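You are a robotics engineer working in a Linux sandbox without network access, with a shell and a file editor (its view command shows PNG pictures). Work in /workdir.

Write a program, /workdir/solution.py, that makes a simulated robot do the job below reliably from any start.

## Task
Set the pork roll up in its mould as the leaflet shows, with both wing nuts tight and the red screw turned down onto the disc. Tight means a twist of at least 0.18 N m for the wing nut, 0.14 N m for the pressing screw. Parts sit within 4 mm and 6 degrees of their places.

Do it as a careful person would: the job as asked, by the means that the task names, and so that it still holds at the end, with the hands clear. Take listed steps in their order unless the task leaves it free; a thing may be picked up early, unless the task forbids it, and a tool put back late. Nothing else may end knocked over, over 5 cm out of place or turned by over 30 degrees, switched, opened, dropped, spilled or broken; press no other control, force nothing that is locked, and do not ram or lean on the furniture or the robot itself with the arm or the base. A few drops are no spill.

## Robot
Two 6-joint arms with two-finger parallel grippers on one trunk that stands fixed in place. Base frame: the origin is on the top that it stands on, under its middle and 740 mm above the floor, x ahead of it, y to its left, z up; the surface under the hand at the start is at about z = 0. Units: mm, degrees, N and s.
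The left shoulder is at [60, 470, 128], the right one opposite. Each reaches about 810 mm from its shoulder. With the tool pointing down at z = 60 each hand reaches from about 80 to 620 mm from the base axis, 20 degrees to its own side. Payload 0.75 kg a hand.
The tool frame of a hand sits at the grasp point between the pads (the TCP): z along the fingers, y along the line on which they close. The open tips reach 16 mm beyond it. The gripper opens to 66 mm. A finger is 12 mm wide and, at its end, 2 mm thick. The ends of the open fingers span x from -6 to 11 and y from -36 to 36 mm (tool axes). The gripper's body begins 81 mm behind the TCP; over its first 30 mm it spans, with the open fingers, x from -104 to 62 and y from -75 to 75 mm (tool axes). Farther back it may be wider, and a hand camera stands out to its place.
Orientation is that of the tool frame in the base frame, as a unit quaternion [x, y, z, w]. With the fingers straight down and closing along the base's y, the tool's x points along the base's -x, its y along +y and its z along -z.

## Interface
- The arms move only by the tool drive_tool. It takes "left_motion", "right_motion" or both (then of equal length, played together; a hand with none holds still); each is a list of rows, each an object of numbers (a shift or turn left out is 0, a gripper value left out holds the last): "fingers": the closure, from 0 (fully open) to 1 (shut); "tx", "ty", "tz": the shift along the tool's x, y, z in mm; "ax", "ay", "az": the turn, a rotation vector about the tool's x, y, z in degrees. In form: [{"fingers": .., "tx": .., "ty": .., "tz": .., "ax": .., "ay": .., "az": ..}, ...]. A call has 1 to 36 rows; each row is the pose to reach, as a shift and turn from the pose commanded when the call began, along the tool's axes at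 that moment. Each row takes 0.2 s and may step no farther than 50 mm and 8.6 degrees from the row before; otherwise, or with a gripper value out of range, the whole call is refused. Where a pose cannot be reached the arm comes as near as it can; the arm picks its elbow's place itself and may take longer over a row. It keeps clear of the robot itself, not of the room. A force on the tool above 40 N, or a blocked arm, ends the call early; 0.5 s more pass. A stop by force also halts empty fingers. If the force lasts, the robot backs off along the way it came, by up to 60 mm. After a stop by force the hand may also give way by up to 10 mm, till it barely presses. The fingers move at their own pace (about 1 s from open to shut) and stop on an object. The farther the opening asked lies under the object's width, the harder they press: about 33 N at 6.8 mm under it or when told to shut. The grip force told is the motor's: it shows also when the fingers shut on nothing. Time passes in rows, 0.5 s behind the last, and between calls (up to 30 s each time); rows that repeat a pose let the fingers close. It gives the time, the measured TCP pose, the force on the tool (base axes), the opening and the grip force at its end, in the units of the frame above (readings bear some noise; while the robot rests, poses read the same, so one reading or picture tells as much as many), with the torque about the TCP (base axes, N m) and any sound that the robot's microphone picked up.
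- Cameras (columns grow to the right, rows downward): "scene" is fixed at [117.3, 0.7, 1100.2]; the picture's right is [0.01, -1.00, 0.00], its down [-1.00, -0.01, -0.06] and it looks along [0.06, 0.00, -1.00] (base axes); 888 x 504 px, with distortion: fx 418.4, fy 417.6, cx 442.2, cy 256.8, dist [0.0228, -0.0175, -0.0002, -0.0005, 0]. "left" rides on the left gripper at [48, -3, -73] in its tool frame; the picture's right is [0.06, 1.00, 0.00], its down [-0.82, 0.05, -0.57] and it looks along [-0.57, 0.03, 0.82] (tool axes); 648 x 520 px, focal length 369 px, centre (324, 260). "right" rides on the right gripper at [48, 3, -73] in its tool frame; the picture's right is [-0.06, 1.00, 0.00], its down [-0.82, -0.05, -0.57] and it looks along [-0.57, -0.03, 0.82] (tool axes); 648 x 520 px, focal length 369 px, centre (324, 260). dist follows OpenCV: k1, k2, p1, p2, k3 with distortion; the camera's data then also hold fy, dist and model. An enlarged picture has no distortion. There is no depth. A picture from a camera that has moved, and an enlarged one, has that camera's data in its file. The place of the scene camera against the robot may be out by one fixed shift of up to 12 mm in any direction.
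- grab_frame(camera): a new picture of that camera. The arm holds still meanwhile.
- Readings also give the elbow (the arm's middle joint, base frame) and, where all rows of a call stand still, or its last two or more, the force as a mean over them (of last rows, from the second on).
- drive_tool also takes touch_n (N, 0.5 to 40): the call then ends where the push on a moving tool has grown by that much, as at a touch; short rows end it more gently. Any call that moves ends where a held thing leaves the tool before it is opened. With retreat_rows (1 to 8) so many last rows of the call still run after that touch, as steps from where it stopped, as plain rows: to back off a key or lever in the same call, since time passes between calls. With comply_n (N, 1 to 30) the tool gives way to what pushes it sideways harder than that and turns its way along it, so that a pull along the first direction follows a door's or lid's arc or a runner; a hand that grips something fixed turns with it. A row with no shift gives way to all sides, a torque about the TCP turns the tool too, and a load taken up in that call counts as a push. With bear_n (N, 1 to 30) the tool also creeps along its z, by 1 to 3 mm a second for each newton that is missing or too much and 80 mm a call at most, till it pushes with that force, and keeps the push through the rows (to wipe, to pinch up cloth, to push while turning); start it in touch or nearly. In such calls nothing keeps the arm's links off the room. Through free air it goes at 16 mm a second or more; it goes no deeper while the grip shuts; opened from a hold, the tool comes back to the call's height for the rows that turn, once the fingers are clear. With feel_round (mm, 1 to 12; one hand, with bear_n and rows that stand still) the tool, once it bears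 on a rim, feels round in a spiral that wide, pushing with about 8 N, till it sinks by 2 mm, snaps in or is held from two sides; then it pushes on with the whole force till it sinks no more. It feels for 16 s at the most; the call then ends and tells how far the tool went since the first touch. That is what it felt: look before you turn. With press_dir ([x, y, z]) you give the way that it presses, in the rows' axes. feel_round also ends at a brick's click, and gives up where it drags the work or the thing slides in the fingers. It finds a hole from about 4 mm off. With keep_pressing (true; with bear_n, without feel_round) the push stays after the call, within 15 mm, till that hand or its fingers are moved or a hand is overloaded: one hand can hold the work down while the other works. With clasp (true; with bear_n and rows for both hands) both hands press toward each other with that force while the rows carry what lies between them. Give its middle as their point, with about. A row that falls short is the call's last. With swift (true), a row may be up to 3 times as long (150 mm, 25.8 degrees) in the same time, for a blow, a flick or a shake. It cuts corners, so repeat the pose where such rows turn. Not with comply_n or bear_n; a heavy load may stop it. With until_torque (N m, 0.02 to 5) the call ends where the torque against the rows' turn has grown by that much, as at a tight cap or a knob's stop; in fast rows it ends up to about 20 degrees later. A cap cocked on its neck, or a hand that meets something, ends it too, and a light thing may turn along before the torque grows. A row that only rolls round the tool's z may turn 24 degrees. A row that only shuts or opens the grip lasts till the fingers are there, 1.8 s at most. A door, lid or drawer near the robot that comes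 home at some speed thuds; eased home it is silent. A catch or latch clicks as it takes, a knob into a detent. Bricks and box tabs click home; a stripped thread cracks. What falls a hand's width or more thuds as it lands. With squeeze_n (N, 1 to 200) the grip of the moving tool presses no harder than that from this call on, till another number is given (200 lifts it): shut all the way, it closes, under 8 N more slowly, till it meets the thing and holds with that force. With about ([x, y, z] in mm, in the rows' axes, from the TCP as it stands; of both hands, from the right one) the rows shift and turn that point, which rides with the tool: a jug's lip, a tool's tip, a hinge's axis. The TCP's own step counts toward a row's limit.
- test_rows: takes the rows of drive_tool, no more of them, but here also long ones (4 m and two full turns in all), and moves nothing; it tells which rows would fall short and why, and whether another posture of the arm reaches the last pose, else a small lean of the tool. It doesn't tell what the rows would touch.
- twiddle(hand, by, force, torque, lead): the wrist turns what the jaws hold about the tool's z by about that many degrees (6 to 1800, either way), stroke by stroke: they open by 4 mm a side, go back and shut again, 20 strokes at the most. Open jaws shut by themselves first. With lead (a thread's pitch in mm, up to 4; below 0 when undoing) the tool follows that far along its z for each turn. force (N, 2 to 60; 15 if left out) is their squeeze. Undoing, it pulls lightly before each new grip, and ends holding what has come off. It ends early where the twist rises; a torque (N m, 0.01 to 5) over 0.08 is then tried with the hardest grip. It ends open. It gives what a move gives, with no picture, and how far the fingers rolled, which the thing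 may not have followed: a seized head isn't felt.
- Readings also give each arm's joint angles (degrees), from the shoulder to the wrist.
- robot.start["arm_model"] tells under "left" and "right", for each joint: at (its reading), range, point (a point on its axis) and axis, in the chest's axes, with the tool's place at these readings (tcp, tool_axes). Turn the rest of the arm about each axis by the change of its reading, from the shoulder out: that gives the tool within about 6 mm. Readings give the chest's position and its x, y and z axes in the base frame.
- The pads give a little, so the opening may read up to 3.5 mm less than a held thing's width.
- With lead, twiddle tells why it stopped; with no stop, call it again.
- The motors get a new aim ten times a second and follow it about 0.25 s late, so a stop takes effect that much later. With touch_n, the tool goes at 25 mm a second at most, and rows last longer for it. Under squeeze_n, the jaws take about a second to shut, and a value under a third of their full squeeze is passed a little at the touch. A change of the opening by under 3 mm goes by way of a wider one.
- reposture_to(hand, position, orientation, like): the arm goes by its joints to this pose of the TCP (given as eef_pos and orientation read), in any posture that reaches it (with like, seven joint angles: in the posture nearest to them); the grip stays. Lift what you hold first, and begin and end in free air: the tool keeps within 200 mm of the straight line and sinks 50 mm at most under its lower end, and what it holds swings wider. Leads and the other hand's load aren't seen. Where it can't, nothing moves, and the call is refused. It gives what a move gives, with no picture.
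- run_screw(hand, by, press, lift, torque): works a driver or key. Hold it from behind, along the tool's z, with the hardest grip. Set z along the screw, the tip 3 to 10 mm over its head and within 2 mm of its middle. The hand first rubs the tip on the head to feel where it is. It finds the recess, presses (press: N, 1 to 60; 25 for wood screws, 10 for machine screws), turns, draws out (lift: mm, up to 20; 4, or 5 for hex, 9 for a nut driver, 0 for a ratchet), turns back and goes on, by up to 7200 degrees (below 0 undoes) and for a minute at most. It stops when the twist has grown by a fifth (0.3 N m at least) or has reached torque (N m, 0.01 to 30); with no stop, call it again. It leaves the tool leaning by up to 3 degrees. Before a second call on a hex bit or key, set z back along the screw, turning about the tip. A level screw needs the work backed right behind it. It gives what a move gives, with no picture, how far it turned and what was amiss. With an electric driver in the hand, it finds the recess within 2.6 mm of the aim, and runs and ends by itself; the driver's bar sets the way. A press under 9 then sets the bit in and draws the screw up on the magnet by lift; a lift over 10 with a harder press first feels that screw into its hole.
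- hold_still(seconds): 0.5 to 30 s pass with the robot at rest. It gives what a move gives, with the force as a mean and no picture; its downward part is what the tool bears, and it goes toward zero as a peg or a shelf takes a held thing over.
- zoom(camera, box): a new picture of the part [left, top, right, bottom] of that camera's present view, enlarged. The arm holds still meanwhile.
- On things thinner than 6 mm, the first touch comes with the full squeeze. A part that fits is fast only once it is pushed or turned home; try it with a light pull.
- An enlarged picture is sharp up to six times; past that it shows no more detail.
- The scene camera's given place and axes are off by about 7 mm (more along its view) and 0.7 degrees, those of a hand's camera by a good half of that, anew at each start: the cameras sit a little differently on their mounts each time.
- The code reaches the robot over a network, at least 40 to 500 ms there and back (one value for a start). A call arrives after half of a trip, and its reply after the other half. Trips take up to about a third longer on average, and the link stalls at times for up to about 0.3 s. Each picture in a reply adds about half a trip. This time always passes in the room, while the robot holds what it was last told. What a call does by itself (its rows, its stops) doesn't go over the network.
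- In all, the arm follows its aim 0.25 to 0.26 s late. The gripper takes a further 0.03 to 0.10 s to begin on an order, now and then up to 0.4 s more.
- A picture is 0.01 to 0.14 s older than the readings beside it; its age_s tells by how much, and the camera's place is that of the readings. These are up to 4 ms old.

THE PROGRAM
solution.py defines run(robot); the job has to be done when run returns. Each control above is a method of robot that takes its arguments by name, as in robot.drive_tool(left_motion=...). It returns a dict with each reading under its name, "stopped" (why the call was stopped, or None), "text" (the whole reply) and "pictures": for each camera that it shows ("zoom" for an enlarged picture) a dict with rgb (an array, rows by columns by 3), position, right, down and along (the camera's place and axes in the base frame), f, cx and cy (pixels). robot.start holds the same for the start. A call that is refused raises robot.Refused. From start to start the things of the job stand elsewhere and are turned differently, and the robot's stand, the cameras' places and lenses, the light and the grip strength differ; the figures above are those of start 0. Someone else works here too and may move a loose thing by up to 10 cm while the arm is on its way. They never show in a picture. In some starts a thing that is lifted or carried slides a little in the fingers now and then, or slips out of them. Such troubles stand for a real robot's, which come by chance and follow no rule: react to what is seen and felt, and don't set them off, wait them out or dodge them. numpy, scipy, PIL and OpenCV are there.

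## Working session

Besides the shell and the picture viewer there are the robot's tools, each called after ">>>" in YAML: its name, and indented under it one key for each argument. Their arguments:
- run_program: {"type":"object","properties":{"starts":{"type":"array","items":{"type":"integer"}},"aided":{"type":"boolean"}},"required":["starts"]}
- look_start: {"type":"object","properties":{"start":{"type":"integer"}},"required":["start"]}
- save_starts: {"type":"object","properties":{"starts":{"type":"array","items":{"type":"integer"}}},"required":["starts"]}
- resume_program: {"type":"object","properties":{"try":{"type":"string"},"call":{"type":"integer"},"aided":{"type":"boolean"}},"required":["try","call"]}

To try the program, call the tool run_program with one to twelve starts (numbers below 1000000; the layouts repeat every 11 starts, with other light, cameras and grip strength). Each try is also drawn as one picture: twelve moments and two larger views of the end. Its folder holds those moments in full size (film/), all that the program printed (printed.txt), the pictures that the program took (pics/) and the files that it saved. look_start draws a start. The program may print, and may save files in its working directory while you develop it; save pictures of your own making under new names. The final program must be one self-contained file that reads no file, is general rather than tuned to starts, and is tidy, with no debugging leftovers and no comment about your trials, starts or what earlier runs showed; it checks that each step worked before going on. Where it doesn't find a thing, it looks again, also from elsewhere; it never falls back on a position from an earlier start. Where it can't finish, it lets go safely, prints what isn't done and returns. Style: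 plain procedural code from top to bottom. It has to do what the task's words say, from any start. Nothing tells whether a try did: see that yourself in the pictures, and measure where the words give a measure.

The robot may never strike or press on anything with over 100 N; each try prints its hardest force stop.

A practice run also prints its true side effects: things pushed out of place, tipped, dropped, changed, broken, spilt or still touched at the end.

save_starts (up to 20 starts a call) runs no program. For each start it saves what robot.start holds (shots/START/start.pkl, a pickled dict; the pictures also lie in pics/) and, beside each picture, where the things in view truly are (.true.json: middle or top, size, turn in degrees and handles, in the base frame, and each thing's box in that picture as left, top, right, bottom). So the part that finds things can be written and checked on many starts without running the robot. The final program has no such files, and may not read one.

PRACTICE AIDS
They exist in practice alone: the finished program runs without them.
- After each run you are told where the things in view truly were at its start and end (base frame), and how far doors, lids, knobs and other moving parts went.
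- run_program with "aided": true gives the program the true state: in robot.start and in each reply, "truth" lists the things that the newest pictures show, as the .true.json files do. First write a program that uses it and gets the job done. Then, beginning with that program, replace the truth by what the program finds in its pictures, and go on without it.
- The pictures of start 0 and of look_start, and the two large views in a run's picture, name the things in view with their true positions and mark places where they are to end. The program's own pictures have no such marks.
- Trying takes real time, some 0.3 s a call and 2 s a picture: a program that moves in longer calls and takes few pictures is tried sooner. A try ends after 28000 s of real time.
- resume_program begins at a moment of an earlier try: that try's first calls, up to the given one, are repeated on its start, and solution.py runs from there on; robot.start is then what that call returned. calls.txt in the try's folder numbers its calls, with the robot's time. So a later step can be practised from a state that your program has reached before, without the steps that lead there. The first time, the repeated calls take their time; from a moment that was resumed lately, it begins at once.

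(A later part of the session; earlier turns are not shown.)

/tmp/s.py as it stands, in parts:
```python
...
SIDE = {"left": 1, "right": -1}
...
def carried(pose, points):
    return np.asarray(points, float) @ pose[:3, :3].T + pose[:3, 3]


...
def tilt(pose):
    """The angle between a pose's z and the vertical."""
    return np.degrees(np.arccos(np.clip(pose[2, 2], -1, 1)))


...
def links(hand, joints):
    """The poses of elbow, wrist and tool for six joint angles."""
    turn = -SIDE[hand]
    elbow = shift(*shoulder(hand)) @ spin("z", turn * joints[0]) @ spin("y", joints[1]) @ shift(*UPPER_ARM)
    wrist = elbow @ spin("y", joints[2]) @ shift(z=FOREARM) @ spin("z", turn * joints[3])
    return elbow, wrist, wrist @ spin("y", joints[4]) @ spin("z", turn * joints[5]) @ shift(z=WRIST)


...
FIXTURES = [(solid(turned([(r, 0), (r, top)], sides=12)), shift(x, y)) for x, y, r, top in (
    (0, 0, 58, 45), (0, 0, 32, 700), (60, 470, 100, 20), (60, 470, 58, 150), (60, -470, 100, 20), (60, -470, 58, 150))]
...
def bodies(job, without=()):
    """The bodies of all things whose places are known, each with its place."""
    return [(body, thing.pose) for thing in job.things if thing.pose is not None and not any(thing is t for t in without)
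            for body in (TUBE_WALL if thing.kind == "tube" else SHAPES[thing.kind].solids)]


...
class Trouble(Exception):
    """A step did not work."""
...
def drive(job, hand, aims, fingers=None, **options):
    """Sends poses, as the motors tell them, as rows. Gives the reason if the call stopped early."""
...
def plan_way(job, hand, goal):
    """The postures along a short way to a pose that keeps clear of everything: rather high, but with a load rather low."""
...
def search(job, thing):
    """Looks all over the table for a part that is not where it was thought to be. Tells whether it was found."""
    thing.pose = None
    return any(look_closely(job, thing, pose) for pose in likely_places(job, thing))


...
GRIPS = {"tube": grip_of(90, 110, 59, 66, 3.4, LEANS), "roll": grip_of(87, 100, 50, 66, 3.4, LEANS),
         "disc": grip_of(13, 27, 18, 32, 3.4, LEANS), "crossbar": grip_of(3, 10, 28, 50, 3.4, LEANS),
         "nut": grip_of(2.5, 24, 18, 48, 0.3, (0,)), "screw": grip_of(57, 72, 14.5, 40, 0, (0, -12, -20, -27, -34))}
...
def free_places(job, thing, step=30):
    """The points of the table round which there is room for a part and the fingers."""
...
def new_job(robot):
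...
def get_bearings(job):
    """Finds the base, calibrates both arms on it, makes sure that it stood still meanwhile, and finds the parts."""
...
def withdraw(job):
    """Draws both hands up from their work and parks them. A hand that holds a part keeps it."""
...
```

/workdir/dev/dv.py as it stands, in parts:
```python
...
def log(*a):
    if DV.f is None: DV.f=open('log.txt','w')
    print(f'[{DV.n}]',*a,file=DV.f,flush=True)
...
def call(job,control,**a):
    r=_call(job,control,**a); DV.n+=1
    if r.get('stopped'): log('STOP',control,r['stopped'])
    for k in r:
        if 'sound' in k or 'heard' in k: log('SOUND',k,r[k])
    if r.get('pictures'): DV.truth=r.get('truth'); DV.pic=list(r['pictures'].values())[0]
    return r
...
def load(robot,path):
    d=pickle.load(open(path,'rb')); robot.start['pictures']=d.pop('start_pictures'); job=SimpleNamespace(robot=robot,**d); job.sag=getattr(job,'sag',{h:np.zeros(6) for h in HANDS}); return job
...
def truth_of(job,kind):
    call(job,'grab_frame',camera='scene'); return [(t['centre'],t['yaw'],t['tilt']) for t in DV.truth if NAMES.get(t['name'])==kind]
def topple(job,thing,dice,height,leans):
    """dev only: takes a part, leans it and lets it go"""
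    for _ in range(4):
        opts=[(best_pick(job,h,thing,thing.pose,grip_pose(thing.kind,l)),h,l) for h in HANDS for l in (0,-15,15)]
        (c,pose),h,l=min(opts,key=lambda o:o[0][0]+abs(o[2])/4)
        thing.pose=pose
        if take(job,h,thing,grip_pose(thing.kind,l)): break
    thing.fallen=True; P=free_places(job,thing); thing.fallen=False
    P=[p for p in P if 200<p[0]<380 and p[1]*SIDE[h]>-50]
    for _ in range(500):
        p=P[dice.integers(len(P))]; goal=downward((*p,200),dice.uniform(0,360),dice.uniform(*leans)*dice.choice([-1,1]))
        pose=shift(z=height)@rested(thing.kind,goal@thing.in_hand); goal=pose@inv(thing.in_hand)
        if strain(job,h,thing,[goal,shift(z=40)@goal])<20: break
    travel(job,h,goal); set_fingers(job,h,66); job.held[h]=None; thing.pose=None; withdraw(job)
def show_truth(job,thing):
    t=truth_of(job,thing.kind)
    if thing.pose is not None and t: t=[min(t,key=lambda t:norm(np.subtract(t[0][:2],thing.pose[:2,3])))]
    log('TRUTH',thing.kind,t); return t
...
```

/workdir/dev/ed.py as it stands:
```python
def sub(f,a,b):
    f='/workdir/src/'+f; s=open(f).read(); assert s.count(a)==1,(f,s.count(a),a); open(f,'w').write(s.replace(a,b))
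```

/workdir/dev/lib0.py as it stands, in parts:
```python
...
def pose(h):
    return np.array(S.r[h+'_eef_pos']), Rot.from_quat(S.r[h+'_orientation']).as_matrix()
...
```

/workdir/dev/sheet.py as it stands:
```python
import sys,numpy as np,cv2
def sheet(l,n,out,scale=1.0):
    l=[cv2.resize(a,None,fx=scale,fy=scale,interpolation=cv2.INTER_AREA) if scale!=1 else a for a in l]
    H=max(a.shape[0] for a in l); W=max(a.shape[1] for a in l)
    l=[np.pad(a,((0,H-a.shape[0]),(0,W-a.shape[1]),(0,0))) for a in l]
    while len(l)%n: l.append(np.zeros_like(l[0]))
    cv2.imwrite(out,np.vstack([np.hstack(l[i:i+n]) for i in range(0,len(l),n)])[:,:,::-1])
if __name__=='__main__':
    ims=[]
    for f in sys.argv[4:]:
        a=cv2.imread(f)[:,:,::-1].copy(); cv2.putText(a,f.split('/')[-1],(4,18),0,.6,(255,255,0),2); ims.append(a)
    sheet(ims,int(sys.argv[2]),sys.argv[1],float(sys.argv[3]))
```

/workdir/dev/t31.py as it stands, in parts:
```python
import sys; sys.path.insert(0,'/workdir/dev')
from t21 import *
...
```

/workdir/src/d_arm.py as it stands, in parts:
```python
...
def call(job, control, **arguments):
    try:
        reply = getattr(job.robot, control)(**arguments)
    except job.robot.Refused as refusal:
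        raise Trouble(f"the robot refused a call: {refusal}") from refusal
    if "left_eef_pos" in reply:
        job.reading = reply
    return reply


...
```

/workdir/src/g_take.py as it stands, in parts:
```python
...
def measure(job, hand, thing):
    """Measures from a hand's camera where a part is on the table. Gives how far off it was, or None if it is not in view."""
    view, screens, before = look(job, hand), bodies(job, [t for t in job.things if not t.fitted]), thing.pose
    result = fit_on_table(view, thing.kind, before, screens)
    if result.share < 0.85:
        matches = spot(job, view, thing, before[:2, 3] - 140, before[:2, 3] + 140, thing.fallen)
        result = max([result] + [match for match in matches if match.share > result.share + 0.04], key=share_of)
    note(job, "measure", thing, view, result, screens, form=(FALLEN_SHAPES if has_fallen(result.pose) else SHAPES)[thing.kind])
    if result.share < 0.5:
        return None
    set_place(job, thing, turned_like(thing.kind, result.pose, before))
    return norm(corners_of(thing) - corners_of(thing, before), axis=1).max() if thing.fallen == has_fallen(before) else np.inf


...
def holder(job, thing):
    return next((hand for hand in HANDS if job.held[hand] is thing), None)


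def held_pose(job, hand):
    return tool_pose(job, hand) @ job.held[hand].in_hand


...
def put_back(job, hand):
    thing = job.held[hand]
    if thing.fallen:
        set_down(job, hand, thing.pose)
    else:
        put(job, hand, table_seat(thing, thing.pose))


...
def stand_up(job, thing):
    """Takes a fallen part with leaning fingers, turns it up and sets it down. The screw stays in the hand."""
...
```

```bash
cd /workdir; cp solution.py old/solution_034.py; cp -r src old/src_034; python3 - <<'E'
s=open('dev/dv.py').read()
s=s.replace("""    thing.fallen=True; P=free_places(job,thing); thing.fallen=False
    P=[p for p in P if 200<p[0]<380 and p[1]*SIDE[h]>-50]
""","""    P=free_places(job,thing)
    room=lambda p: min((carried(inv(pl),[(*p,5)])@b.planes[:,:3].T+b.planes[:,3]).max() for b,pl in FIXTURES+bodies(job,[thing]))
    P=sorted([p for p in P if 150<p[0]<400 and p[1]*SIDE[h]>-50],key=room)[-8:]
""")
open('dev/dv.py','w').write(s)
E
cat > solution.py <<'E'
import sys; sys.path.insert(0,'/workdir/dev')
from dv import *
def run(robot):
    job=new_job(robot); get_bearings(job); dice=np.random.default_rng(int(abs(robot.start['left_eef_pos'][0])*10))
    for i,height,leans in ((0,15,(35,50)),(2,25,(55,70)),(4,30,(50,70)),(2,25,(55,70)),(4,30,(50,70)),(0,15,(35,50))):
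        th=job.parts[i]
        try:
            if th.pose is None: continue
            if not th.fallen: topple(job,th,dice,height,leans); log('TOPPLED',th.kind); t=show_truth(job,th); search(job,th)
            print(th.kind,'found',None if th.pose is None else (th.pose[:3,3].round(),round(tilt(th.pose))),show_truth(job,th))
            for k in range(4):
                if th.pose is None or not th.fallen: break
                try: stand_up(job,th)
                except Trouble as e:
                    print(e); log('TROUBLE',e); withdraw(job)
                    if holder(job,th): put_back(job,holder(job,th))
                    search(job,th)
                print('  ->',round(tilt(th.pose)),show_truth(job,th))
        except Trouble as e:
            print('T',e); log('TROUBLE',e); withdraw(job)
E
```

```text
(no output)
```

>>> run_program:
  starts: [0,3]
  aided: true

```text
start 0: the program ran to its end; ended at 534 s after 250 calls; force stops 0; side effects: none; picture: runs/035_start0/film.png
truly, at the start (base frame, mm): mould tube middle [361.0, 149.0, 55.0], turned -126.0 degrees; wrapped pork roll middle [143.0, 337.0, 50.0], turned -74.0 degrees; pressing disc middle [248.0, 297.0, 13.0], turned -60.0 degrees; mould crossbar middle [333.0, -76.0, 5.0], turned -85.0 degrees; wing nut middle [251.0, -142.0, 12.0], turned -112.0 degrees; wing nut middle [162.0, -237.0, 12.0], turned -79.0 degrees; pressing screw middle [193.0, -375.0, 44.0], turned -128.0 degrees; mould base middle [240.0, 40.0, 83.0], turned -90.0 degrees; screw block middle [193.0, -375.0, 18.0], turned -128.0 degrees; leaflet middle [706.0, -51.0, 133.0], turned -91.0 degrees
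truly, at the end (base frame, mm): mould tube middle [403.0, 333.0, 55.0], turned 81.0 degrees; wrapped pork roll middle [143.0, 337.0, 50.0], turned -74.0 degrees; pressing disc middle [306.0, 262.0, 13.0], turned -164.0 degrees; mould crossbar middle [333.0, -76.0, 5.0], turned -85.0 degrees; wing nut middle [359.0, -244.0, 12.0], turned 72.0 degrees; wing nut middle [162.0, -237.0, 12.0], turned -79.0 degrees; pressing screw middle [193.0, -375.0, 44.0], turned -128.0 degrees; screw block middle [193.0, -375.0, 18.0], turned -128.0 degrees; mould base middle [240.0, 40.0, 83.0], turned -90.0 degrees
tube found (array([372., 371.,  29.]), 89) [([374.0, 321.0, 30.0], -175.0, 90)]
  -> 0 [([402.0, 335.0, 55.0], -19.0, 180)]
disc found (array([214., 264.,   1.]), 0) [([212.0, 265.0, 13.0], -81.0, 0)]
nut found (array([ 344., -352.,   -0.]), 0) [([348.0, -350.0, 12.0], 83.0, 0)]
disc found (array([307., 260.,   1.]), 0) [([306.0, 262.0, 13.0], -164.0, 0)]
nut found (array([ 356., -247.,   -0.]), 0) [([359.0, -244.0, 12.0], 72.0, 0)]
tube found (array([195., 398.,  30.]), 90) [([235.0, 366.0, 30.0], -128.0, 90)]
  -> 0 [([403.0, 333.0, 55.0], 81.0, 0)]

start 3: the program ran to its end; ended at 829 s after 328 calls; force stops 0; side effects: none; picture: runs/035_start3/film.png
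truly, at the start (base frame, mm): mould tube middle [131.0, 139.0, 55.0], turned -92.0 degrees; wrapped pork roll middle [191.0, 346.0, 50.0], turned -76.0 degrees; pressing disc middle [329.0, 401.0, 13.0], turned -76.0 degrees; mould crossbar middle [85.0, -59.0, 5.0], turned -96.0 degrees; wing nut middle [153.0, -152.0, 12.0], turned -98.0 degrees; wing nut middle [340.0, -181.0, 12.0], turned -127.0 degrees; pressing screw middle [368.0, -357.0, 44.0], turned -57.0 degrees; mould base middle [240.0, 40.0, 83.0], turned -90.0 degrees; screw block middle [368.0, -357.0, 18.0], turned -57.0 degrees; leaflet middle [712.0, -52.0, 133.0], turned -89.0 degrees
truly, at the end (base frame, mm): mould tube middle [359.0, 312.0, 55.0], turned 152.0 degrees; wrapped pork roll middle [191.0, 346.0, 50.0], turned -76.0 degrees; pressing disc middle [307.0, 258.0, 13.0], turned -24.0 degrees; mould crossbar middle [85.0, -59.0, 5.0], turned -96.0 degrees; wing nut middle [153.0, -152.0, 12.0], turned -98.0 degrees; wing nut middle [185.0, -297.0, 12.0], turned -69.0 degrees; pressing screw middle [368.0, -357.0, 44.0], turned -57.0 degrees; screw block middle [368.0, -357.0, 18.0], turned -57.0 degrees; mould base middle [240.0, 40.0, 83.0], turned -90.0 degrees
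tube found (array([374., 222.,  30.]), 90) [([407.0, 265.0, 30.0], -31.0, 90)]
  -> 0 [([434.0, 262.0, 55.0], 74.0, 0)]
disc found (array([334., 297.,   1.]), 0) [([339.0, 294.0, 13.0], 154.0, 0)]
nut found (array([ 400., -116.,   14.]), 120) [([407.0, -109.0, 8.0], 154.0, 120)]
  -> 120 [([172.0, -305.0, 8.0], 150.0, 120)]
  -> 93 [([172.0, -305.0, 8.0], 150.0, 120)]
the nut is not in the fingers
  -> 120 [([178.0, -296.0, 8.0], 151.0, 120)]
  -> 93 [([178.0, -296.0, 8.0], 151.0, 120)]
disc found (array([303., 261.,   1.]), 0) [([307.0, 258.0, 13.0], -24.0, 0)]
nut found (array([ 169., -305.,   10.]), 93) [([178.0, -296.0, 8.0], 151.0, 120)]
the right hand was stopped: stopped in row 6 (right hand): the held thing left the tool; the commanded pose is now the measured one
  -> 121 [([180.0, -287.0, 8.0], 150.0, 120)]
  -> 0 [([185.0, -297.0, 12.0], -69.0, 0)]
tube found (array([354., 316.,   0.]), 0) [([359.0, 312.0, 55.0], 152.0, 0)]
```

```bash
cd /workdir; grep -n "TOPPLED" runs/035_start3/log.txt; awk '/TOPPLED nut/{f=1} f' runs/035_start3/log.txt | grep -v "^\[[0-9]*\] way" | cut -c1-230 | sed 's/  */ /g' | head -110
```

```text
84:[63] TOPPLED tube
113:[117] TOPPLED disc
130:[148] TOPPLED nut
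190:[243] TOPPLED disc
247:[320] TOPPLED tube
[148] TOPPLED nut
[149] TRUTH nut [([153.0, -152.0, 12.0], -98.0, 0), ([407.0, -109.0, 8.0], 154.0, 120)]
[152] spot nut 1.17 0.46 n35 402,-108 t0 | 1.60 1.00 n18 399,-114 t120
[152] spot nut 1.22 0.45 n33 402,-108 t0 | 1.56 0.89 n18 399,-115 t120
[155] spot nut 1.23 0.40 n62 403,-108 t0 | 1.70 0.98 n45 400,-115 t119
[155] close nut view 155 share 0.98 45 moved [ 0. -0. -0. -0. -0. 0.] at [ 400.04 -115.76 13.8 ] tilt 119.95
[156] TRUTH nut [([407.0, -109.0, 8.0], 154.0, 120)]
[156] stand up nut 44 right lean 0 -0.0 ways 4 (array([ 163.07, -312.01, 13.8 ]), 120, 0)
[159] measure nut view 159 share 1.00 55 moved [ 0.32 -0.17 -0.44 -0.03 -0. 0.76] at [ 399.54 -116.05 13.87] tilt 119.92
[163] measure nut view 163 share 0.97 68 moved [-0.04 -0.06 -0.46 -0.03 -0.09 -0.56] at [ 399.39 -116.45 14.05] tilt 119.89
[166] pressed right pos [ 407.1 -101.7 16.76] off [ 0.3 -0.41 -0.04] [0.05 0.22 0.2 ] F [-1.7 -2.8 5. ] T [-0.06 -0.23 -0.01] open 51.9 0.1 q6 -16.3
[167] pressed right pos [ 407.1 -101.7 16.76] off [ 0.3 -0.41 -0.04] [0.11 0.12 0.2 ] F [1.9 1.9 8.7] T [-0.28 -0.06 -0.02] open 51.9 0.0 q6 -16.3
[168] shut right pos [ 409.72 -102.8 16.84] off [ 2.92 -1.51 0.04] [ 0.08 -0.04 0.36] F [2.7 1.2 7.2] T [-0.25 0.08 0.01] open 38.2 33.0 q6 -16.5
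[169] in hand (kept 0.27) nut view 169 share 0.96 76 moved [ 0.86 0.24 -0.57 -0.06 -0.27 2.69] at [ 401.07 -118.27 14.55] tilt 119.58
[171] in hand (kept 0.96) nut view 171 share 0.99 73 moved [-0.18 0. 0.4 -0.04 0.07 -0.01] at [ 396.94 -116.39 36.84] tilt 120.08
[174] set down right pos [ 173.07 -297.47 17.42] off [ 1.11 -0.82 1.43] [-0.07 0.04 -0.01] F [-3.5 -9.6 28.5] T [0.02 0.65 0.05] open 37.9 33.1 q6 -4.8
[179] spot nut 1.19 0.33 n66 169,-306 t0 | 1.68 0.96 n47 165,-312 t120
[179] close nut view 179 share 0.96 47 moved [ 0. 0. 0. 0. -0. -0.] at [ 165.05 -312.18 13.86] tilt 120.28
[180] TRUTH nut [([172.0, -305.0, 8.0], 150.0, 120)]
[180] stand up nut 22 right lean 45 0.71 ways 4 (array([ 181.52, -295.81, 3.46]), 24, 51)
[183] measure nut view 183 share 0.89 53 moved [ 0.07 -0.61 -0.8 -0.63 -0.36 -0.09] at [ 164.5 -313.01 13.73] tilt 119.66
[185] spot nut 0.88 0.17 n82 168,-306 t0 | 1.42 0.80 n70 163,-314 t92
[185] measure nut view 185 share 0.80 70 moved [ 0.07 -4.51 0.58 -26.92 0.1 -1.63] at [ 163.58 -314.47 9.53] tilt 92.74
[186] TRUTH nut [([172.0, -305.0, 8.0], 150.0, 120)]
[186] stand up nut 13 right lean 30 0.5 ways 10 (array([ 181.25, -295.9 , 1.77]), 12, 51)
[189] spot nut 0.93 0.20 n66 168,-307 t0 | 1.56 0.89 n55 164,-312 t119
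[189] measure nut view 189 share 0.89 55 moved [ 0.02 4.1 1.78 26.51 -0.35 -0.03] at [ 164.44 -312.69 13.53] tilt 119.23
[191] measure nut view 191 share 0.90 67 moved [-0.01 0.06 -0.2 0.38 0.49 1.27] at [ 164.37 -312.82 13.69] tilt 119.62
[198] pressed right pos [ 175.19 -294.17 16.61] off [0.22 0.14 1. ] [ 0.09 0.27 -0.38] F [-2.9 -5.4 13.9] T [-0.05 -0.13 0.06] open 52.2 0.0 q6 -1.2
[199] shut right pos [ 175.3 -293.87 16.61] off [0.32 0.44 1. ] [ 0.01 0.11 -0.23] F [-1.6 -4.4 12.6] T [-0.14 0.08 0.05] open 38.5 32.3 q6 -1.1
[200] in hand (kept 0.74) nut view 200 share 0.87 85 moved [ 0.36 0. -0.6 0.04 -0.23 0.73] at [ 164.31 -312.84 14.38] tilt 119.50
[201] TROUBLE the nut is not in the fingers
[202] STOP drive_tool stopped in row 1 (right hand): the held thing left the tool; the commanded pose is now the measured one
[208] spot nut 1.26 0.53 n36 178,-293 t0 | 1.54 0.90 n20 171,-301 t90 | 1.45 0.90 n20 170,-300 t120
[211] spot nut 1.16 0.30 n69 174,-296 t0 | 1.68 0.96 n48 170,-302 t120
[211] close nut view 211 share 0.96 48 moved [ 0. 0. 0. -0. -0. 0.] at [ 170.03 -302.9 13.9 ] tilt 120.31
[212] TRUTH nut [([178.0, -296.0, 8.0], 151.0, 120)]
[212] stand up nut 22 right lean 45 0.71 ways 4 (array([ 181.55, -295.79, 3.46]), 24, 51)
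[215] measure nut view 215 share 0.93 55 moved [-0.3 -0.51 -0.59 -0.74 -0.1 -0.66] at [ 169.93 -303.72 13.75] tilt 119.56
[219] spot nut 0.86 0.15 n79 174,-295 t0 | 1.43 0.81 n69 168,-305 t92
[219] measure nut view 219 share 0.81 69 moved [ 0.28 -4.49 0.62 -27. -0.45 -4.2 ] at [ 168.93 -305.08 9.54] tilt 92.57
[220] TRUTH nut [([178.0, -296.0, 8.0], 151.0, 120)]
[224] measure disc view 224 share 0.99 172 moved [-0.91 0.56 0.58 0.01 -0.01 0. ] at [335.12 297.01 1.15] tilt 0.01
[228] measure disc view 228 share 0.96 165 moved [ 0.24 -0.35 -0.42 0.01 0.01 0. ] at [334.79 297.29 0.72] tilt 0.02
[234] shut left pos [331.54 295.75 29.15] off [ 0.03 -0.66 -0.87] [0.19 0.07 0.34] F [-4.9 2.9 0.5] T [-0.01 -0.02 0.03] open 16.9 33.0 q6 -131.4
[235] in hand (kept 0.76) disc view 235 share 0.88 142 moved [ 0.27 0.08 0.03 -0.07 0.13 0. ] at [335.29 296.72 0.7 ] tilt 0.23
[237] in hand (kept 0.89) disc view 237 share 0.89 142 moved [-0.09 -0. 0.11 0.06 0.05 0. ] at [334.54 295.72 24.17] tilt 0.31
[243] TOPPLED disc
[244] TRUTH disc [([307.0, 258.0, 13.0], -24.0, 0)]
[247] spot disc 0.95 0.40 n117 396,-592 t125
[247] spot disc 1.30 0.83 n150 302,259 t0 | 1.18 0.63 n115 300,258 t130 | 1.18 0.63 n114 301,258 t130
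[247] spot disc 1.81 0.82 n152 303,260 t0 | 1.15 0.60 n119 301,258 t130 | 1.15 0.60 n119 301,258 t130 | 1.15 0.60 n119 301,258 t130
[250] spot disc 1.91 0.92 n169 302,260 t0 | 1.01 0.46 n155 291,271 t127 | 1.00 0.45 n154 290,270 t128
[250] close disc view 250 share 0.92 169 moved [ 0. 0. 0. 0. 0. -0.] at [302.55 260.99 0.68] tilt 0.01
[251] TRUTH disc [([307.0, 258.0, 13.0], -24.0, 0)]
[252] TRUTH nut [([178.0, -296.0, 8.0], 151.0, 120)]
[252] stand up nut 13 right lean 30 0.5 ways 10 (array([ 181.3 , -295.89, 1.76]), 12, 51)
[256] spot nut 1.11 0.36 n66 173,-298 t0 | 1.61 0.93 n54 170,-303 t119
[256] measure nut view 256 share 0.93 54 moved [-0.44 4.17 1.93 27.08 0.13 4.17] at [ 170. -303.25 13.64] tilt 119.62
[258] spot nut 0.93 0.20 n79 173,-297 t0 | 1.52 0.87 n67 169,-303 t119
[258] measure nut view 258 share 0.84 67 moved [ 0.18 -0.14 -0.37 0.17 0.05 0.33] at [ 169.66 -303.51 13.7 ] tilt 119.79
[263] pressed right pos [ 180.51 -285.93 16.5 ] off [ 0.63 -1.07 0.89] [-0.11 0.12 0.1 ] F [ 2.2 -0.8 16.6] T [ 0.03 0.37 -0.03] open 51.9 0.1 q6 -1.4
[264] shut right pos [ 177.59 -284.33 16.24] off [-2.3 0.52 0.62] [-0.04 0.29 -0.05] F [-0.4 2.1 18.3] T [-0.16 0.28 -0.08] open 38.3 33.2 q6 -1.1
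[265] slides 0.71 -> 0.76
[265] in hand (kept 0.36) nut view 265 share 0.71 83 moved [ 1.2 -0.12 -0.67 0.03 -0.77 -1.62] at [ 167.73 -303.37 14.84] tilt 119.30
[266] STOP drive_tool stopped in row 6 (right hand): the held thing left the tool; the commanded pose is now the measured one
[266] TROUBLE the right hand was stopped: stopped in row 6 (right hand): the held thing left the tool; the commanded pose is now the measured one
[273] spot nut 1.29 0.56 n36 174,-281 t0 | 1.54 0.90 n20 173,-291 t120
[276] spot nut 1.10 0.24 n67 176,-287 t0 | 1.70 0.98 n47 172,-294 t120
[276] close nut view 276 share 0.98 47 moved [ 0. 0. 0. 0. -0. -0.] at [ 172.81 -294.4 13.89] tilt 120.54
[277] TRUTH nut [([180.0, -287.0, 8.0], 150.0, 120)]
[277] stand up nut 22 right lean 45 0.71 ways 4 (array([ 181.49, -295.82, 3.46]), 24, 52)
[280] measure nut view 280 share 0.91 55 moved [ 0.16 -0.5 -0.53 -0.77 0.24 0.22] at [ 172.32 -294.93 13.73] tilt 119.77
[282] spot nut 0.85 0.13 n82 176,-287 t0 | 1.41 0.79 n68 171,-296 t92
[282] measure nut view 282 share 0.78 65 moved [ 0.08 -0.34 -0.38 -0.67 -0.03 -0.52] at [ 172. -295.33 13.62] tilt 119.10
[287] pressed right pos [ 185.48 -272.07 14.06] off [0.6 0.79 0.62] [-0.02 0.05 -0.24] F [ 4.3 9.1 15.1] T [-0.16 0.26 -0.06] open 51.6 0.3 q6 -0.5
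[288] shut right pos [ 185.08 -272.67 14.16] off [0.2 0.19 0.72] [ 0.03 -0.04 -0.21] F [ 2.7 7.6 17. ] T [-0.22 0.24 -0.07] open 37.9 33.3 q6 -0.6
[289] slides 0.73 -> 0.69
[289] in hand (kept 0.40) nut view 289 share 0.73 71 moved [ 0.36 0.14 -0.14 0.02 -0.16 0.67] at [ 171.78 -295.41 13.91] tilt 118.90
[291] slides 0.76 -> 0.69
[291] in hand (kept 0.69) nut view 291 share 0.76 79 moved [ 0.38 0.04 -0.37 0.02 0.25 -0.07] at [ 172.14 -295.67 35.34] tilt 119.27
[294] set down right pos [ 182.1 -295.73 30.21] off [-1.22 -0.77 0.49] [-0.03 0.08 -0.3 ] F [ 0.8 -0.5 11.8] T [-0.01 -0.09 0.02] open 38.1 32.8 q6 -167.5
[299] spot nut 1.82 0.97 n65 182,-294 t0 | 1.17 0.37 n46 176,-297 t120
[299] close nut view 299 share 0.97 65 moved [-0. 0. 0. -0. -0. 0.] at [ 182.83 -294.39 -0.01] tilt 0.00
[300] TRUTH nut [([185.0, -297.0, 12.0], -69.0, 0)]
[304] measure tube view 304 share 0.95 214 moved [ 0.15 -0.2 0.52 -0. 0. -0. ] at [429.04 265.7 0.71] tilt 0.02
[308] measure tube view 308 share 0.94 240 moved [-0.57 0.33 -0.43 0.01 0.01 0. ] at [428.71 266.28 0.28] tilt 0.04
[311] shut left pos [430.38 264.78 106.25] off [-1.32 0.27 -0.32] [ 0.06 -0.02 -0.08] F [-2.6 0.1 3.6] T [ 0.14 -0.21 0.01] open 57.4 32.4 q6 -0.2
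[312] slides 0.60 -> 0.63
[312] in hand (kept 0.34) tube view 312 share 0.60 267 moved [-0.81 -0.08 1.11 -0.15 0.11 -0. ] at [429.1 265.62 -0.83] tilt 0.17
[314] slides 0.61 -> 0.58
[314] in hand (kept 0.60) tube view 314 share 0.61 267 moved [-0.07 -0.06 0.06 -0.06 -0.1 -0. ] at [425.4 267.02 19.41] tilt 1.15
[320] TOPPLED tube
[321] TRUTH tube [([359.0, 312.0, 55.0], 152.0, 0)]
[324] spot tube 1.70 0.72 n165 355,313 t0
[327] spot tube 1.76 0.98 n211 353,315 t0
[327] close tube view 327 share 0.98 211 moved [ 0. 0. 0. -0. 0. -0.] at [353.94 316. 0.28] tilt 0.02
[328] TRUTH tube [([359.0, 312.0, 55.0], 152.0, 0)]
```

```bash
cd /workdir; python3 dev/sheet.py v/a.png 3 0.9 runs/035_start3/fits/0183* runs/035_start3/fits/0185* runs/035_start3/fits/0200* runs/035_start3/fits/0265* runs/035_start3/fits/0289* runs/035_start3/fits/0169*
```

```text
(no output)
```

View /workdir/v/a.png

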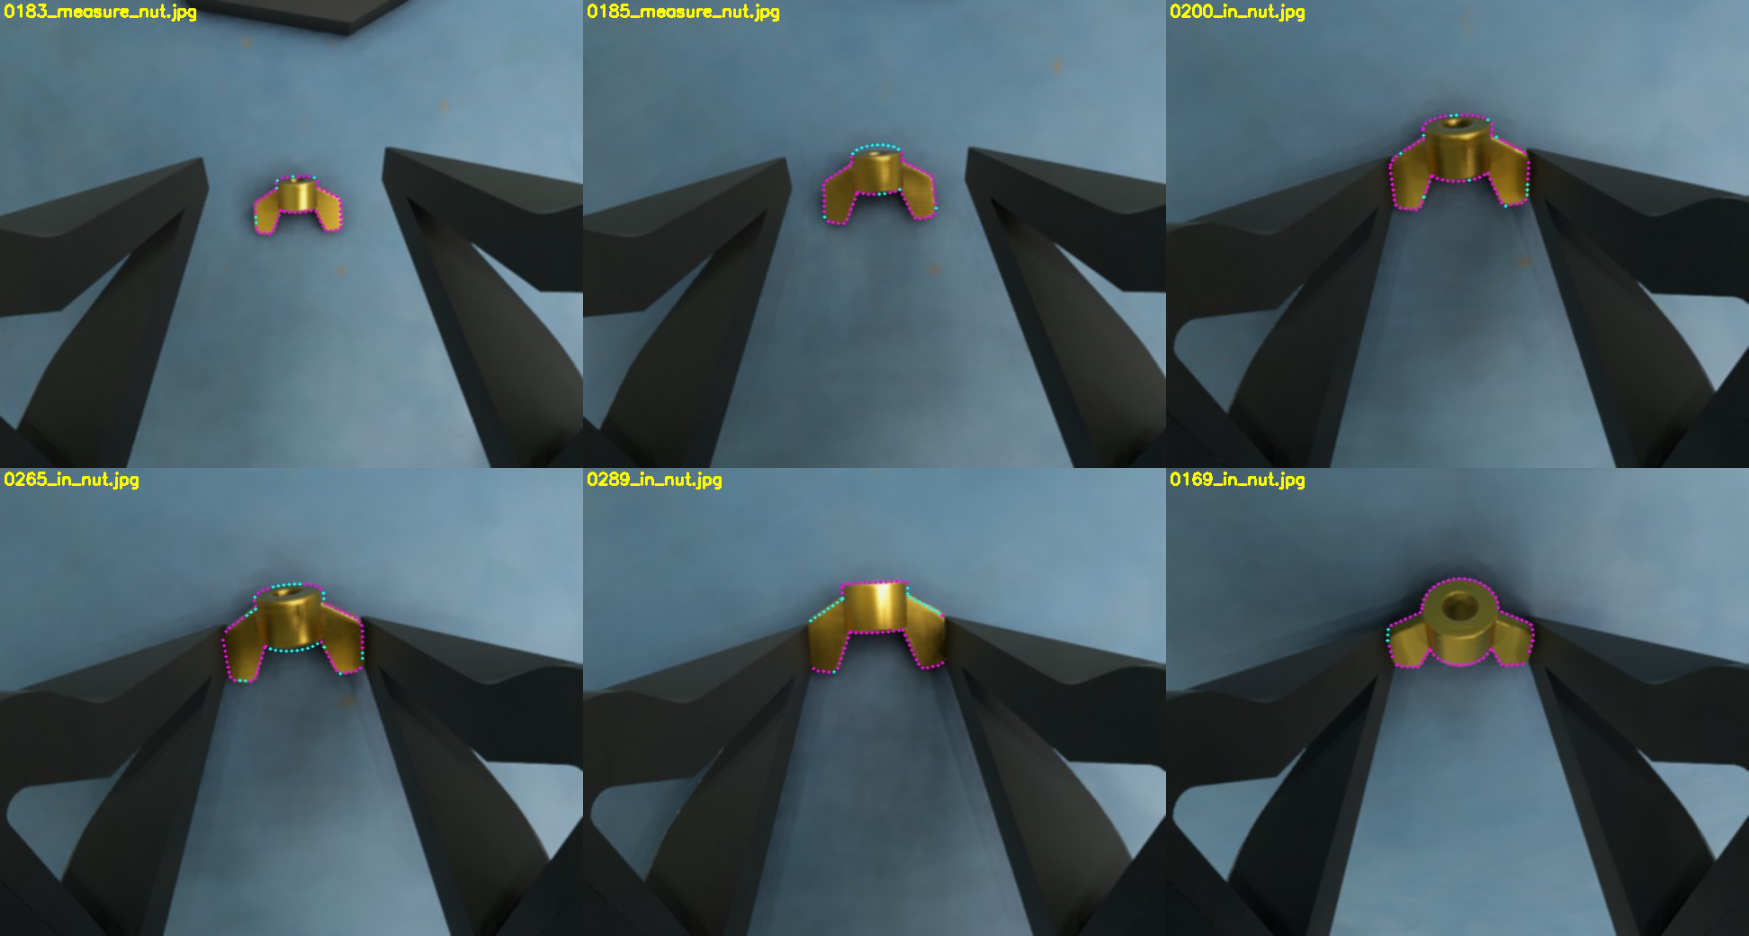

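```bash
cd /workdir; python3 - <<'E'
import sys; sys.path.insert(0,'dev')
from ed import sub
sub('g_take.py',"    if result.share < 0.85:\n        matches = spot","    if result.share < (0.65 if thing.fallen else 0.85):\n        matches = spot")
E
cat > dev/drops.py <<'E'
import sys; sys.path.insert(0,'/workdir/dev')
import dv
from dv import *
_travel,_run=dv.travel,dv.run
def travel(job,hand,goal):
    th=job.held[hand]
    if th and th.kind in VICTIMS and not th.fallen:
        way=plan_way(job,hand,goal)
        if len(way)>6:
            VICTIMS.remove(th.kind); k=int(DICE.integers(1,len(way)-3)); rows=[links(hand,q)[2] for q in way[1:k+4]][:36]; n=len(rows)
            w=min(66,GRIPS[th.kind].width+25)
            drive(job,hand,rows,[0]*(n-3)+[w]*3); log('FORCED DROP',th.kind,held_pose(job,hand)[:3,3]); print('forced drop',th.kind,held_pose(job,hand)[:3,3].round())
            call(job,'hold_still',seconds=2); print(truth_of(job,th.kind))
            raise Trouble('dropped')
    return _travel(job,hand,goal)
dv.travel=travel
def run(robot):
    global VICTIMS,DICE
    DICE=np.random.default_rng(int(abs(robot.start['left_eef_pos'][0])*10))
    VICTIMS=['screw',str(DICE.choice(['nut','nut','disc','crossbar','roll']))]
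    _run(robot)
E
cp dev/drops.py solution.py
```

```text
(no output)
```

>>> run_program:
  starts: [4,7,9]
  aided: true

```text
start 4: the program ran to its end; ended at 514 s after 247 calls; force stops 0; side effects: none; picture: runs/036_start4/film.png
truly, at the start (base frame, mm): mould tube middle [348.0, 158.0, 55.0], turned -122.0 degrees; wrapped pork roll middle [145.0, 249.0, 50.0], turned -92.0 degrees; pressing disc middle [139.0, 352.0, 13.0], turned -75.0 degrees; mould crossbar middle [131.0, -204.0, 5.0], turned -70.0 degrees; wing nut middle [339.0, -206.0, 12.0], turned -81.0 degrees; wing nut middle [200.0, -354.0, 12.0], turned -83.0 degrees; pressing screw middle [314.0, -455.0, 44.0], turned -117.0 degrees; mould base middle [240.0, -60.0, 83.0], turned -90.0 degrees; screw block middle [314.0, -455.0, 18.0], turned -117.0 degrees; leaflet middle [698.0, -21.0, 133.0], turned -85.0 degrees
truly, at the end (base frame, mm): mould tube middle [240.0, -61.0, 70.0], turned -124.0 degrees; wrapped pork roll middle [571.0, -199.0, 25.0], turned -48.0 degrees; pressing disc middle [139.0, 352.0, 13.0], turned -75.0 degrees; mould crossbar middle [131.0, -204.0, 5.0], turned -70.0 degrees; wing nut middle [339.0, -206.0, 12.0], turned -81.0 degrees; wing nut middle [200.0, -354.0, 12.0], turned -83.0 degrees; pressing screw middle [314.0, -455.0, 44.0], turned -117.0 degrees; screw block middle [314.0, -455.0, 18.0], turned -117.0 degrees; peppercorn tin middle [755.0, 490.0, 43.0], turned -112.0 degrees
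forced drop roll [238. -57. 141.]
[([571.0, -199.0, 25.0], -48.0, 90)]
Trouble: dropped.
Trouble: the roll is not to be seen in its place.
Trouble: the roll is not to be seen in its place.
Trouble: the roll is not to be seen in its place.
Trouble: the roll is not to be seen in its place.
Not done: the roll is not in its place, the disc is not in its place, the crossbar is not in its place, the nut is not tight in its place, the nut is not tight in its place, the screw is not tight in its place.

start 7: the program ran to its end; ended at 1355 s after 737 calls; force stops 0; side effects: none; picture: runs/036_start7/film.png
truly, at the start (base frame, mm): mould tube middle [183.0, 245.0, 55.0], turned -86.0 degrees; wrapped pork roll middle [135.0, 340.0, 50.0], turned -125.0 degrees; pressing disc middle [330.0, 458.0, 13.0], turned -72.0 degrees; mould crossbar middle [117.0, -96.0, 5.0], turned -82.0 degrees; wing nut middle [348.0, -41.0, 12.0], turned -98.0 degrees; wing nut middle [294.0, -255.0, 12.0], turned -79.0 degrees; pressing screw middle [167.0, -222.0, 44.0], turned -90.0 degrees; mould base middle [240.0, 40.0, 83.0], turned -90.0 degrees; screw block middle [167.0, -222.0, 18.0], turned -90.0 degrees; leaflet middle [688.0, -15.0, 133.0], turned -89.0 degrees
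truly, at the end (base frame, mm): mould tube middle [243.0, 36.0, 70.0], turned -89.0 degrees; pressing disc middle [243.0, 35.0, 128.0], turned -131.0 degrees; mould crossbar middle [242.0, 36.0, 152.0], turned -93.0 degrees; wing nut middle [246.0, 93.0, 169.0], turned 61.0 degrees; wing nut middle [240.0, -19.0, 169.0], turned 36.0 degrees; pressing screw middle [242.0, 36.0, 178.0], turned 64.0 degrees; screw block middle [167.0, -223.0, 18.0], turned -89.0 degrees
forced drop disc [329. 117.  78.]
[([340.0, 169.0, 13.0], -113.0, 0)]
Trouble: dropped.
forced drop screw [ 191. -153.  148.]
[([29.0, -245.0, 7.0], -52.0, 88)]
Trouble: dropped.
The pork roll is set up in its mould; both wing nuts and the pressing screw are tight.

start 9: the program ran to its end; ended at 1323 s after 742 calls; force stops 0; side effects: none; picture: runs/036_start9/film.png
truly, at the start (base frame, mm): mould tube middle [215.0, 201.0, 55.0], turned -116.0 degrees; wrapped pork roll middle [95.0, 298.0, 50.0], turned -125.0 degrees; pressing disc middle [219.0, 327.0, 13.0], turned -90.0 degrees; mould crossbar middle [164.0, -129.0, 5.0], turned -57.0 degrees; wing nut middle [312.0, -129.0, 12.0], turned -94.0 degrees; wing nut middle [344.0, -225.0, 12.0], turned -64.0 degrees; pressing screw middle [246.0, -320.0, 44.0], turned -103.0 degrees; mould base middle [240.0, 40.0, 83.0], turned -90.0 degrees; screw block middle [246.0, -320.0, 18.0], turned -103.0 degrees; leaflet middle [668.0, 85.0, 133.0], turned -84.0 degrees
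truly, at the end (base frame, mm): mould tube middle [245.0, 38.0, 70.0], turned -130.0 degrees; wrapped pork roll middle [246.0, 36.0, 65.0], turned -61.0 degrees; pressing disc middle [245.0, 37.0, 128.0], turned -120.0 degrees; mould crossbar middle [244.0, 39.0, 152.0], turned -89.0 degrees; wing nut middle [244.0, 94.0, 169.0], turned 68.0 degrees; wing nut middle [244.0, -18.0, 169.0], turned 57.0 degrees; pressing screw middle [157.0, -329.0, 36.0], turned -110.0 degrees; screw block middle [245.0, -320.0, 18.0], turned -103.0 degrees
forced drop roll [224.  46. 195.]
[([40.0, 88.0, 25.0], 27.0, 90)]
Trouble: dropped.
forced drop screw [ 222. -241.   58.]
[([157.0, -329.0, 36.0], -110.0, 180)]
Trouble: dropped.
Trouble: the screw is not to be seen on its thread.
Trouble: the screw is not to be seen on its thread.
Trouble: the screw is not to be seen on its thread.
Trouble: the screw is not to be seen on its thread.
Not done: the screw is not tight in its place.
```

```bash
cd /workdir; python3 - <<'E'
import json,glob
for f in sorted(glob.glob('shots/*/pics/*scene*.true.json'))[:14]:
    d=json.load(open(f)); d=d if isinstance(d,list) else d.get('things',d)
    print(f.split('/')[1],[(t['name'],t.get('centre',t.get('middle')),t['size'],t.get('yaw'),t.get('tilt')) for t in d if t['name'] not in ('mould base','mould tube','wrapped pork roll','pressing disc','mould crossbar','wing nut','pressing screw','screw block')])
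E
ls runs/036_start4/film runs/036_start9/views | tail -30; grep -n "spot screw" runs/036_start9/log.txt | head -20
```

```text
0 [('leaflet', [706.0, -51.0, 133.0], [420.0, 193.0, 265.0], -91.0, 0)]
1 [('leaflet', [711.0, 171.0, 133.0], [420.0, 193.0, 265.0], -91.0, 0)]
10 [('leaflet', [707.0, 24.0, 133.0], [420.0, 193.0, 265.0], -89.0, 0)]
11 [('leaflet', [706.0, -51.0, 133.0], [420.0, 193.0, 265.0], -91.0, 0)]
12 []
13 [('leaflet', [691.0, 83.0, 133.0], [420.0, 193.0, 265.0], -90.0, 0)]
14 [('leaflet', [712.0, -52.0, 133.0], [420.0, 193.0, 265.0], -89.0, 0)]
15 [('leaflet', [698.0, -21.0, 133.0], [420.0, 193.0, 265.0], -85.0, 0)]
16 [('leaflet', [676.0, -62.0, 133.0], [420.0, 193.0, 265.0], -99.0, 0)]
17 [('leaflet', [671.0, 141.0, 133.0], [420.0, 193.0, 265.0], -87.0, 0)]
18 [('leaflet', [688.0, -15.0, 133.0], [420.0, 193.0, 265.0], -89.0, 0)]
19 [('leaflet', [679.0, 108.0, 133.0], [420.0, 193.0, 265.0], -81.0, 0)]
2 [('leaflet', [691.0, 83.0, 133.0], [420.0, 193.0, 265.0], -90.0, 0)]
3 [('leaflet', [712.0, -52.0, 133.0], [420.0, 193.0, 265.0], -89.0, 0)]
0687.pkl
0688.pkl
0689.pkl
0690.pkl
0691.pkl
0692.pkl
0695.pkl
0701.pkl
0703.pkl
0704.pkl
0705.pkl
0706.pkl
0707.pkl
0708.pkl
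0711.pkl
0717.pkl
0719.pkl
0720.pkl
0721.pkl
0722.pkl
0723.pkl
0724.pkl
0727.pkl
0733.pkl
0735.pkl
0736.pkl
0737.pkl
0738.pkl
0739.pkl
0740.pkl
422:[640] spot screw 1.08 0.52 n25 155,-299 t0 | 0.69 0.32 n25 163,-271 t0 | 1.01 0.39 n41 216,-349 t88 | 0.96 0.41 n41 211,-340 t115
423:[643] spot screw 1.20 0.64 n25 153,-304 t0 | 0.69 0.32 n25 163,-271 t0 | 1.05 0.43 n42 211,-341 t114 | 0.95 0.40 n43 211,-341 t115
425:[646] spot screw 0.91 0.36 n87 94,-308 t88
427:[650] spot screw 1.08 0.52 n25 155,-299 t0 | 0.65 0.28 n25 163,-271 t0 | 1.01 0.39 n41 216,-349 t88 | 0.94 0.39 n41 216,-349 t88
432:[658] spot screw 1.10 0.55 n11 224,-337 t88
442:[675] spot screw 1.12 0.57 n30 206,-355 t115
455:[692] spot screw 1.08 0.52 n25 155,-299 t0 | 0.65 0.28 n25 163,-271 t0 | 1.01 0.39 n41 216,-350 t88 | 0.94 0.39 n41 93,-312 t88
467:[708] spot screw 1.08 0.52 n25 155,-299 t0 | 0.65 0.28 n25 163,-271 t0 | 1.01 0.39 n41 216,-349 t88 | 0.94 0.39 n41 93,-313 t88
479:[724] spot screw 1.08 0.52 n25 155,-299 t0 | 0.69 0.32 n25 163,-271 t0 | 1.03 0.41 n41 211,-341 t115 | 0.94 0.39 n41 211,-340 t115
491:[740] spot screw 1.08 0.52 n25 155,-299 t0 | 0.65 0.28 n25 163,-271 t0 | 1.01 0.39 n41 216,-349 t88 | 0.94 0.39 n41 93,-313 t88
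```

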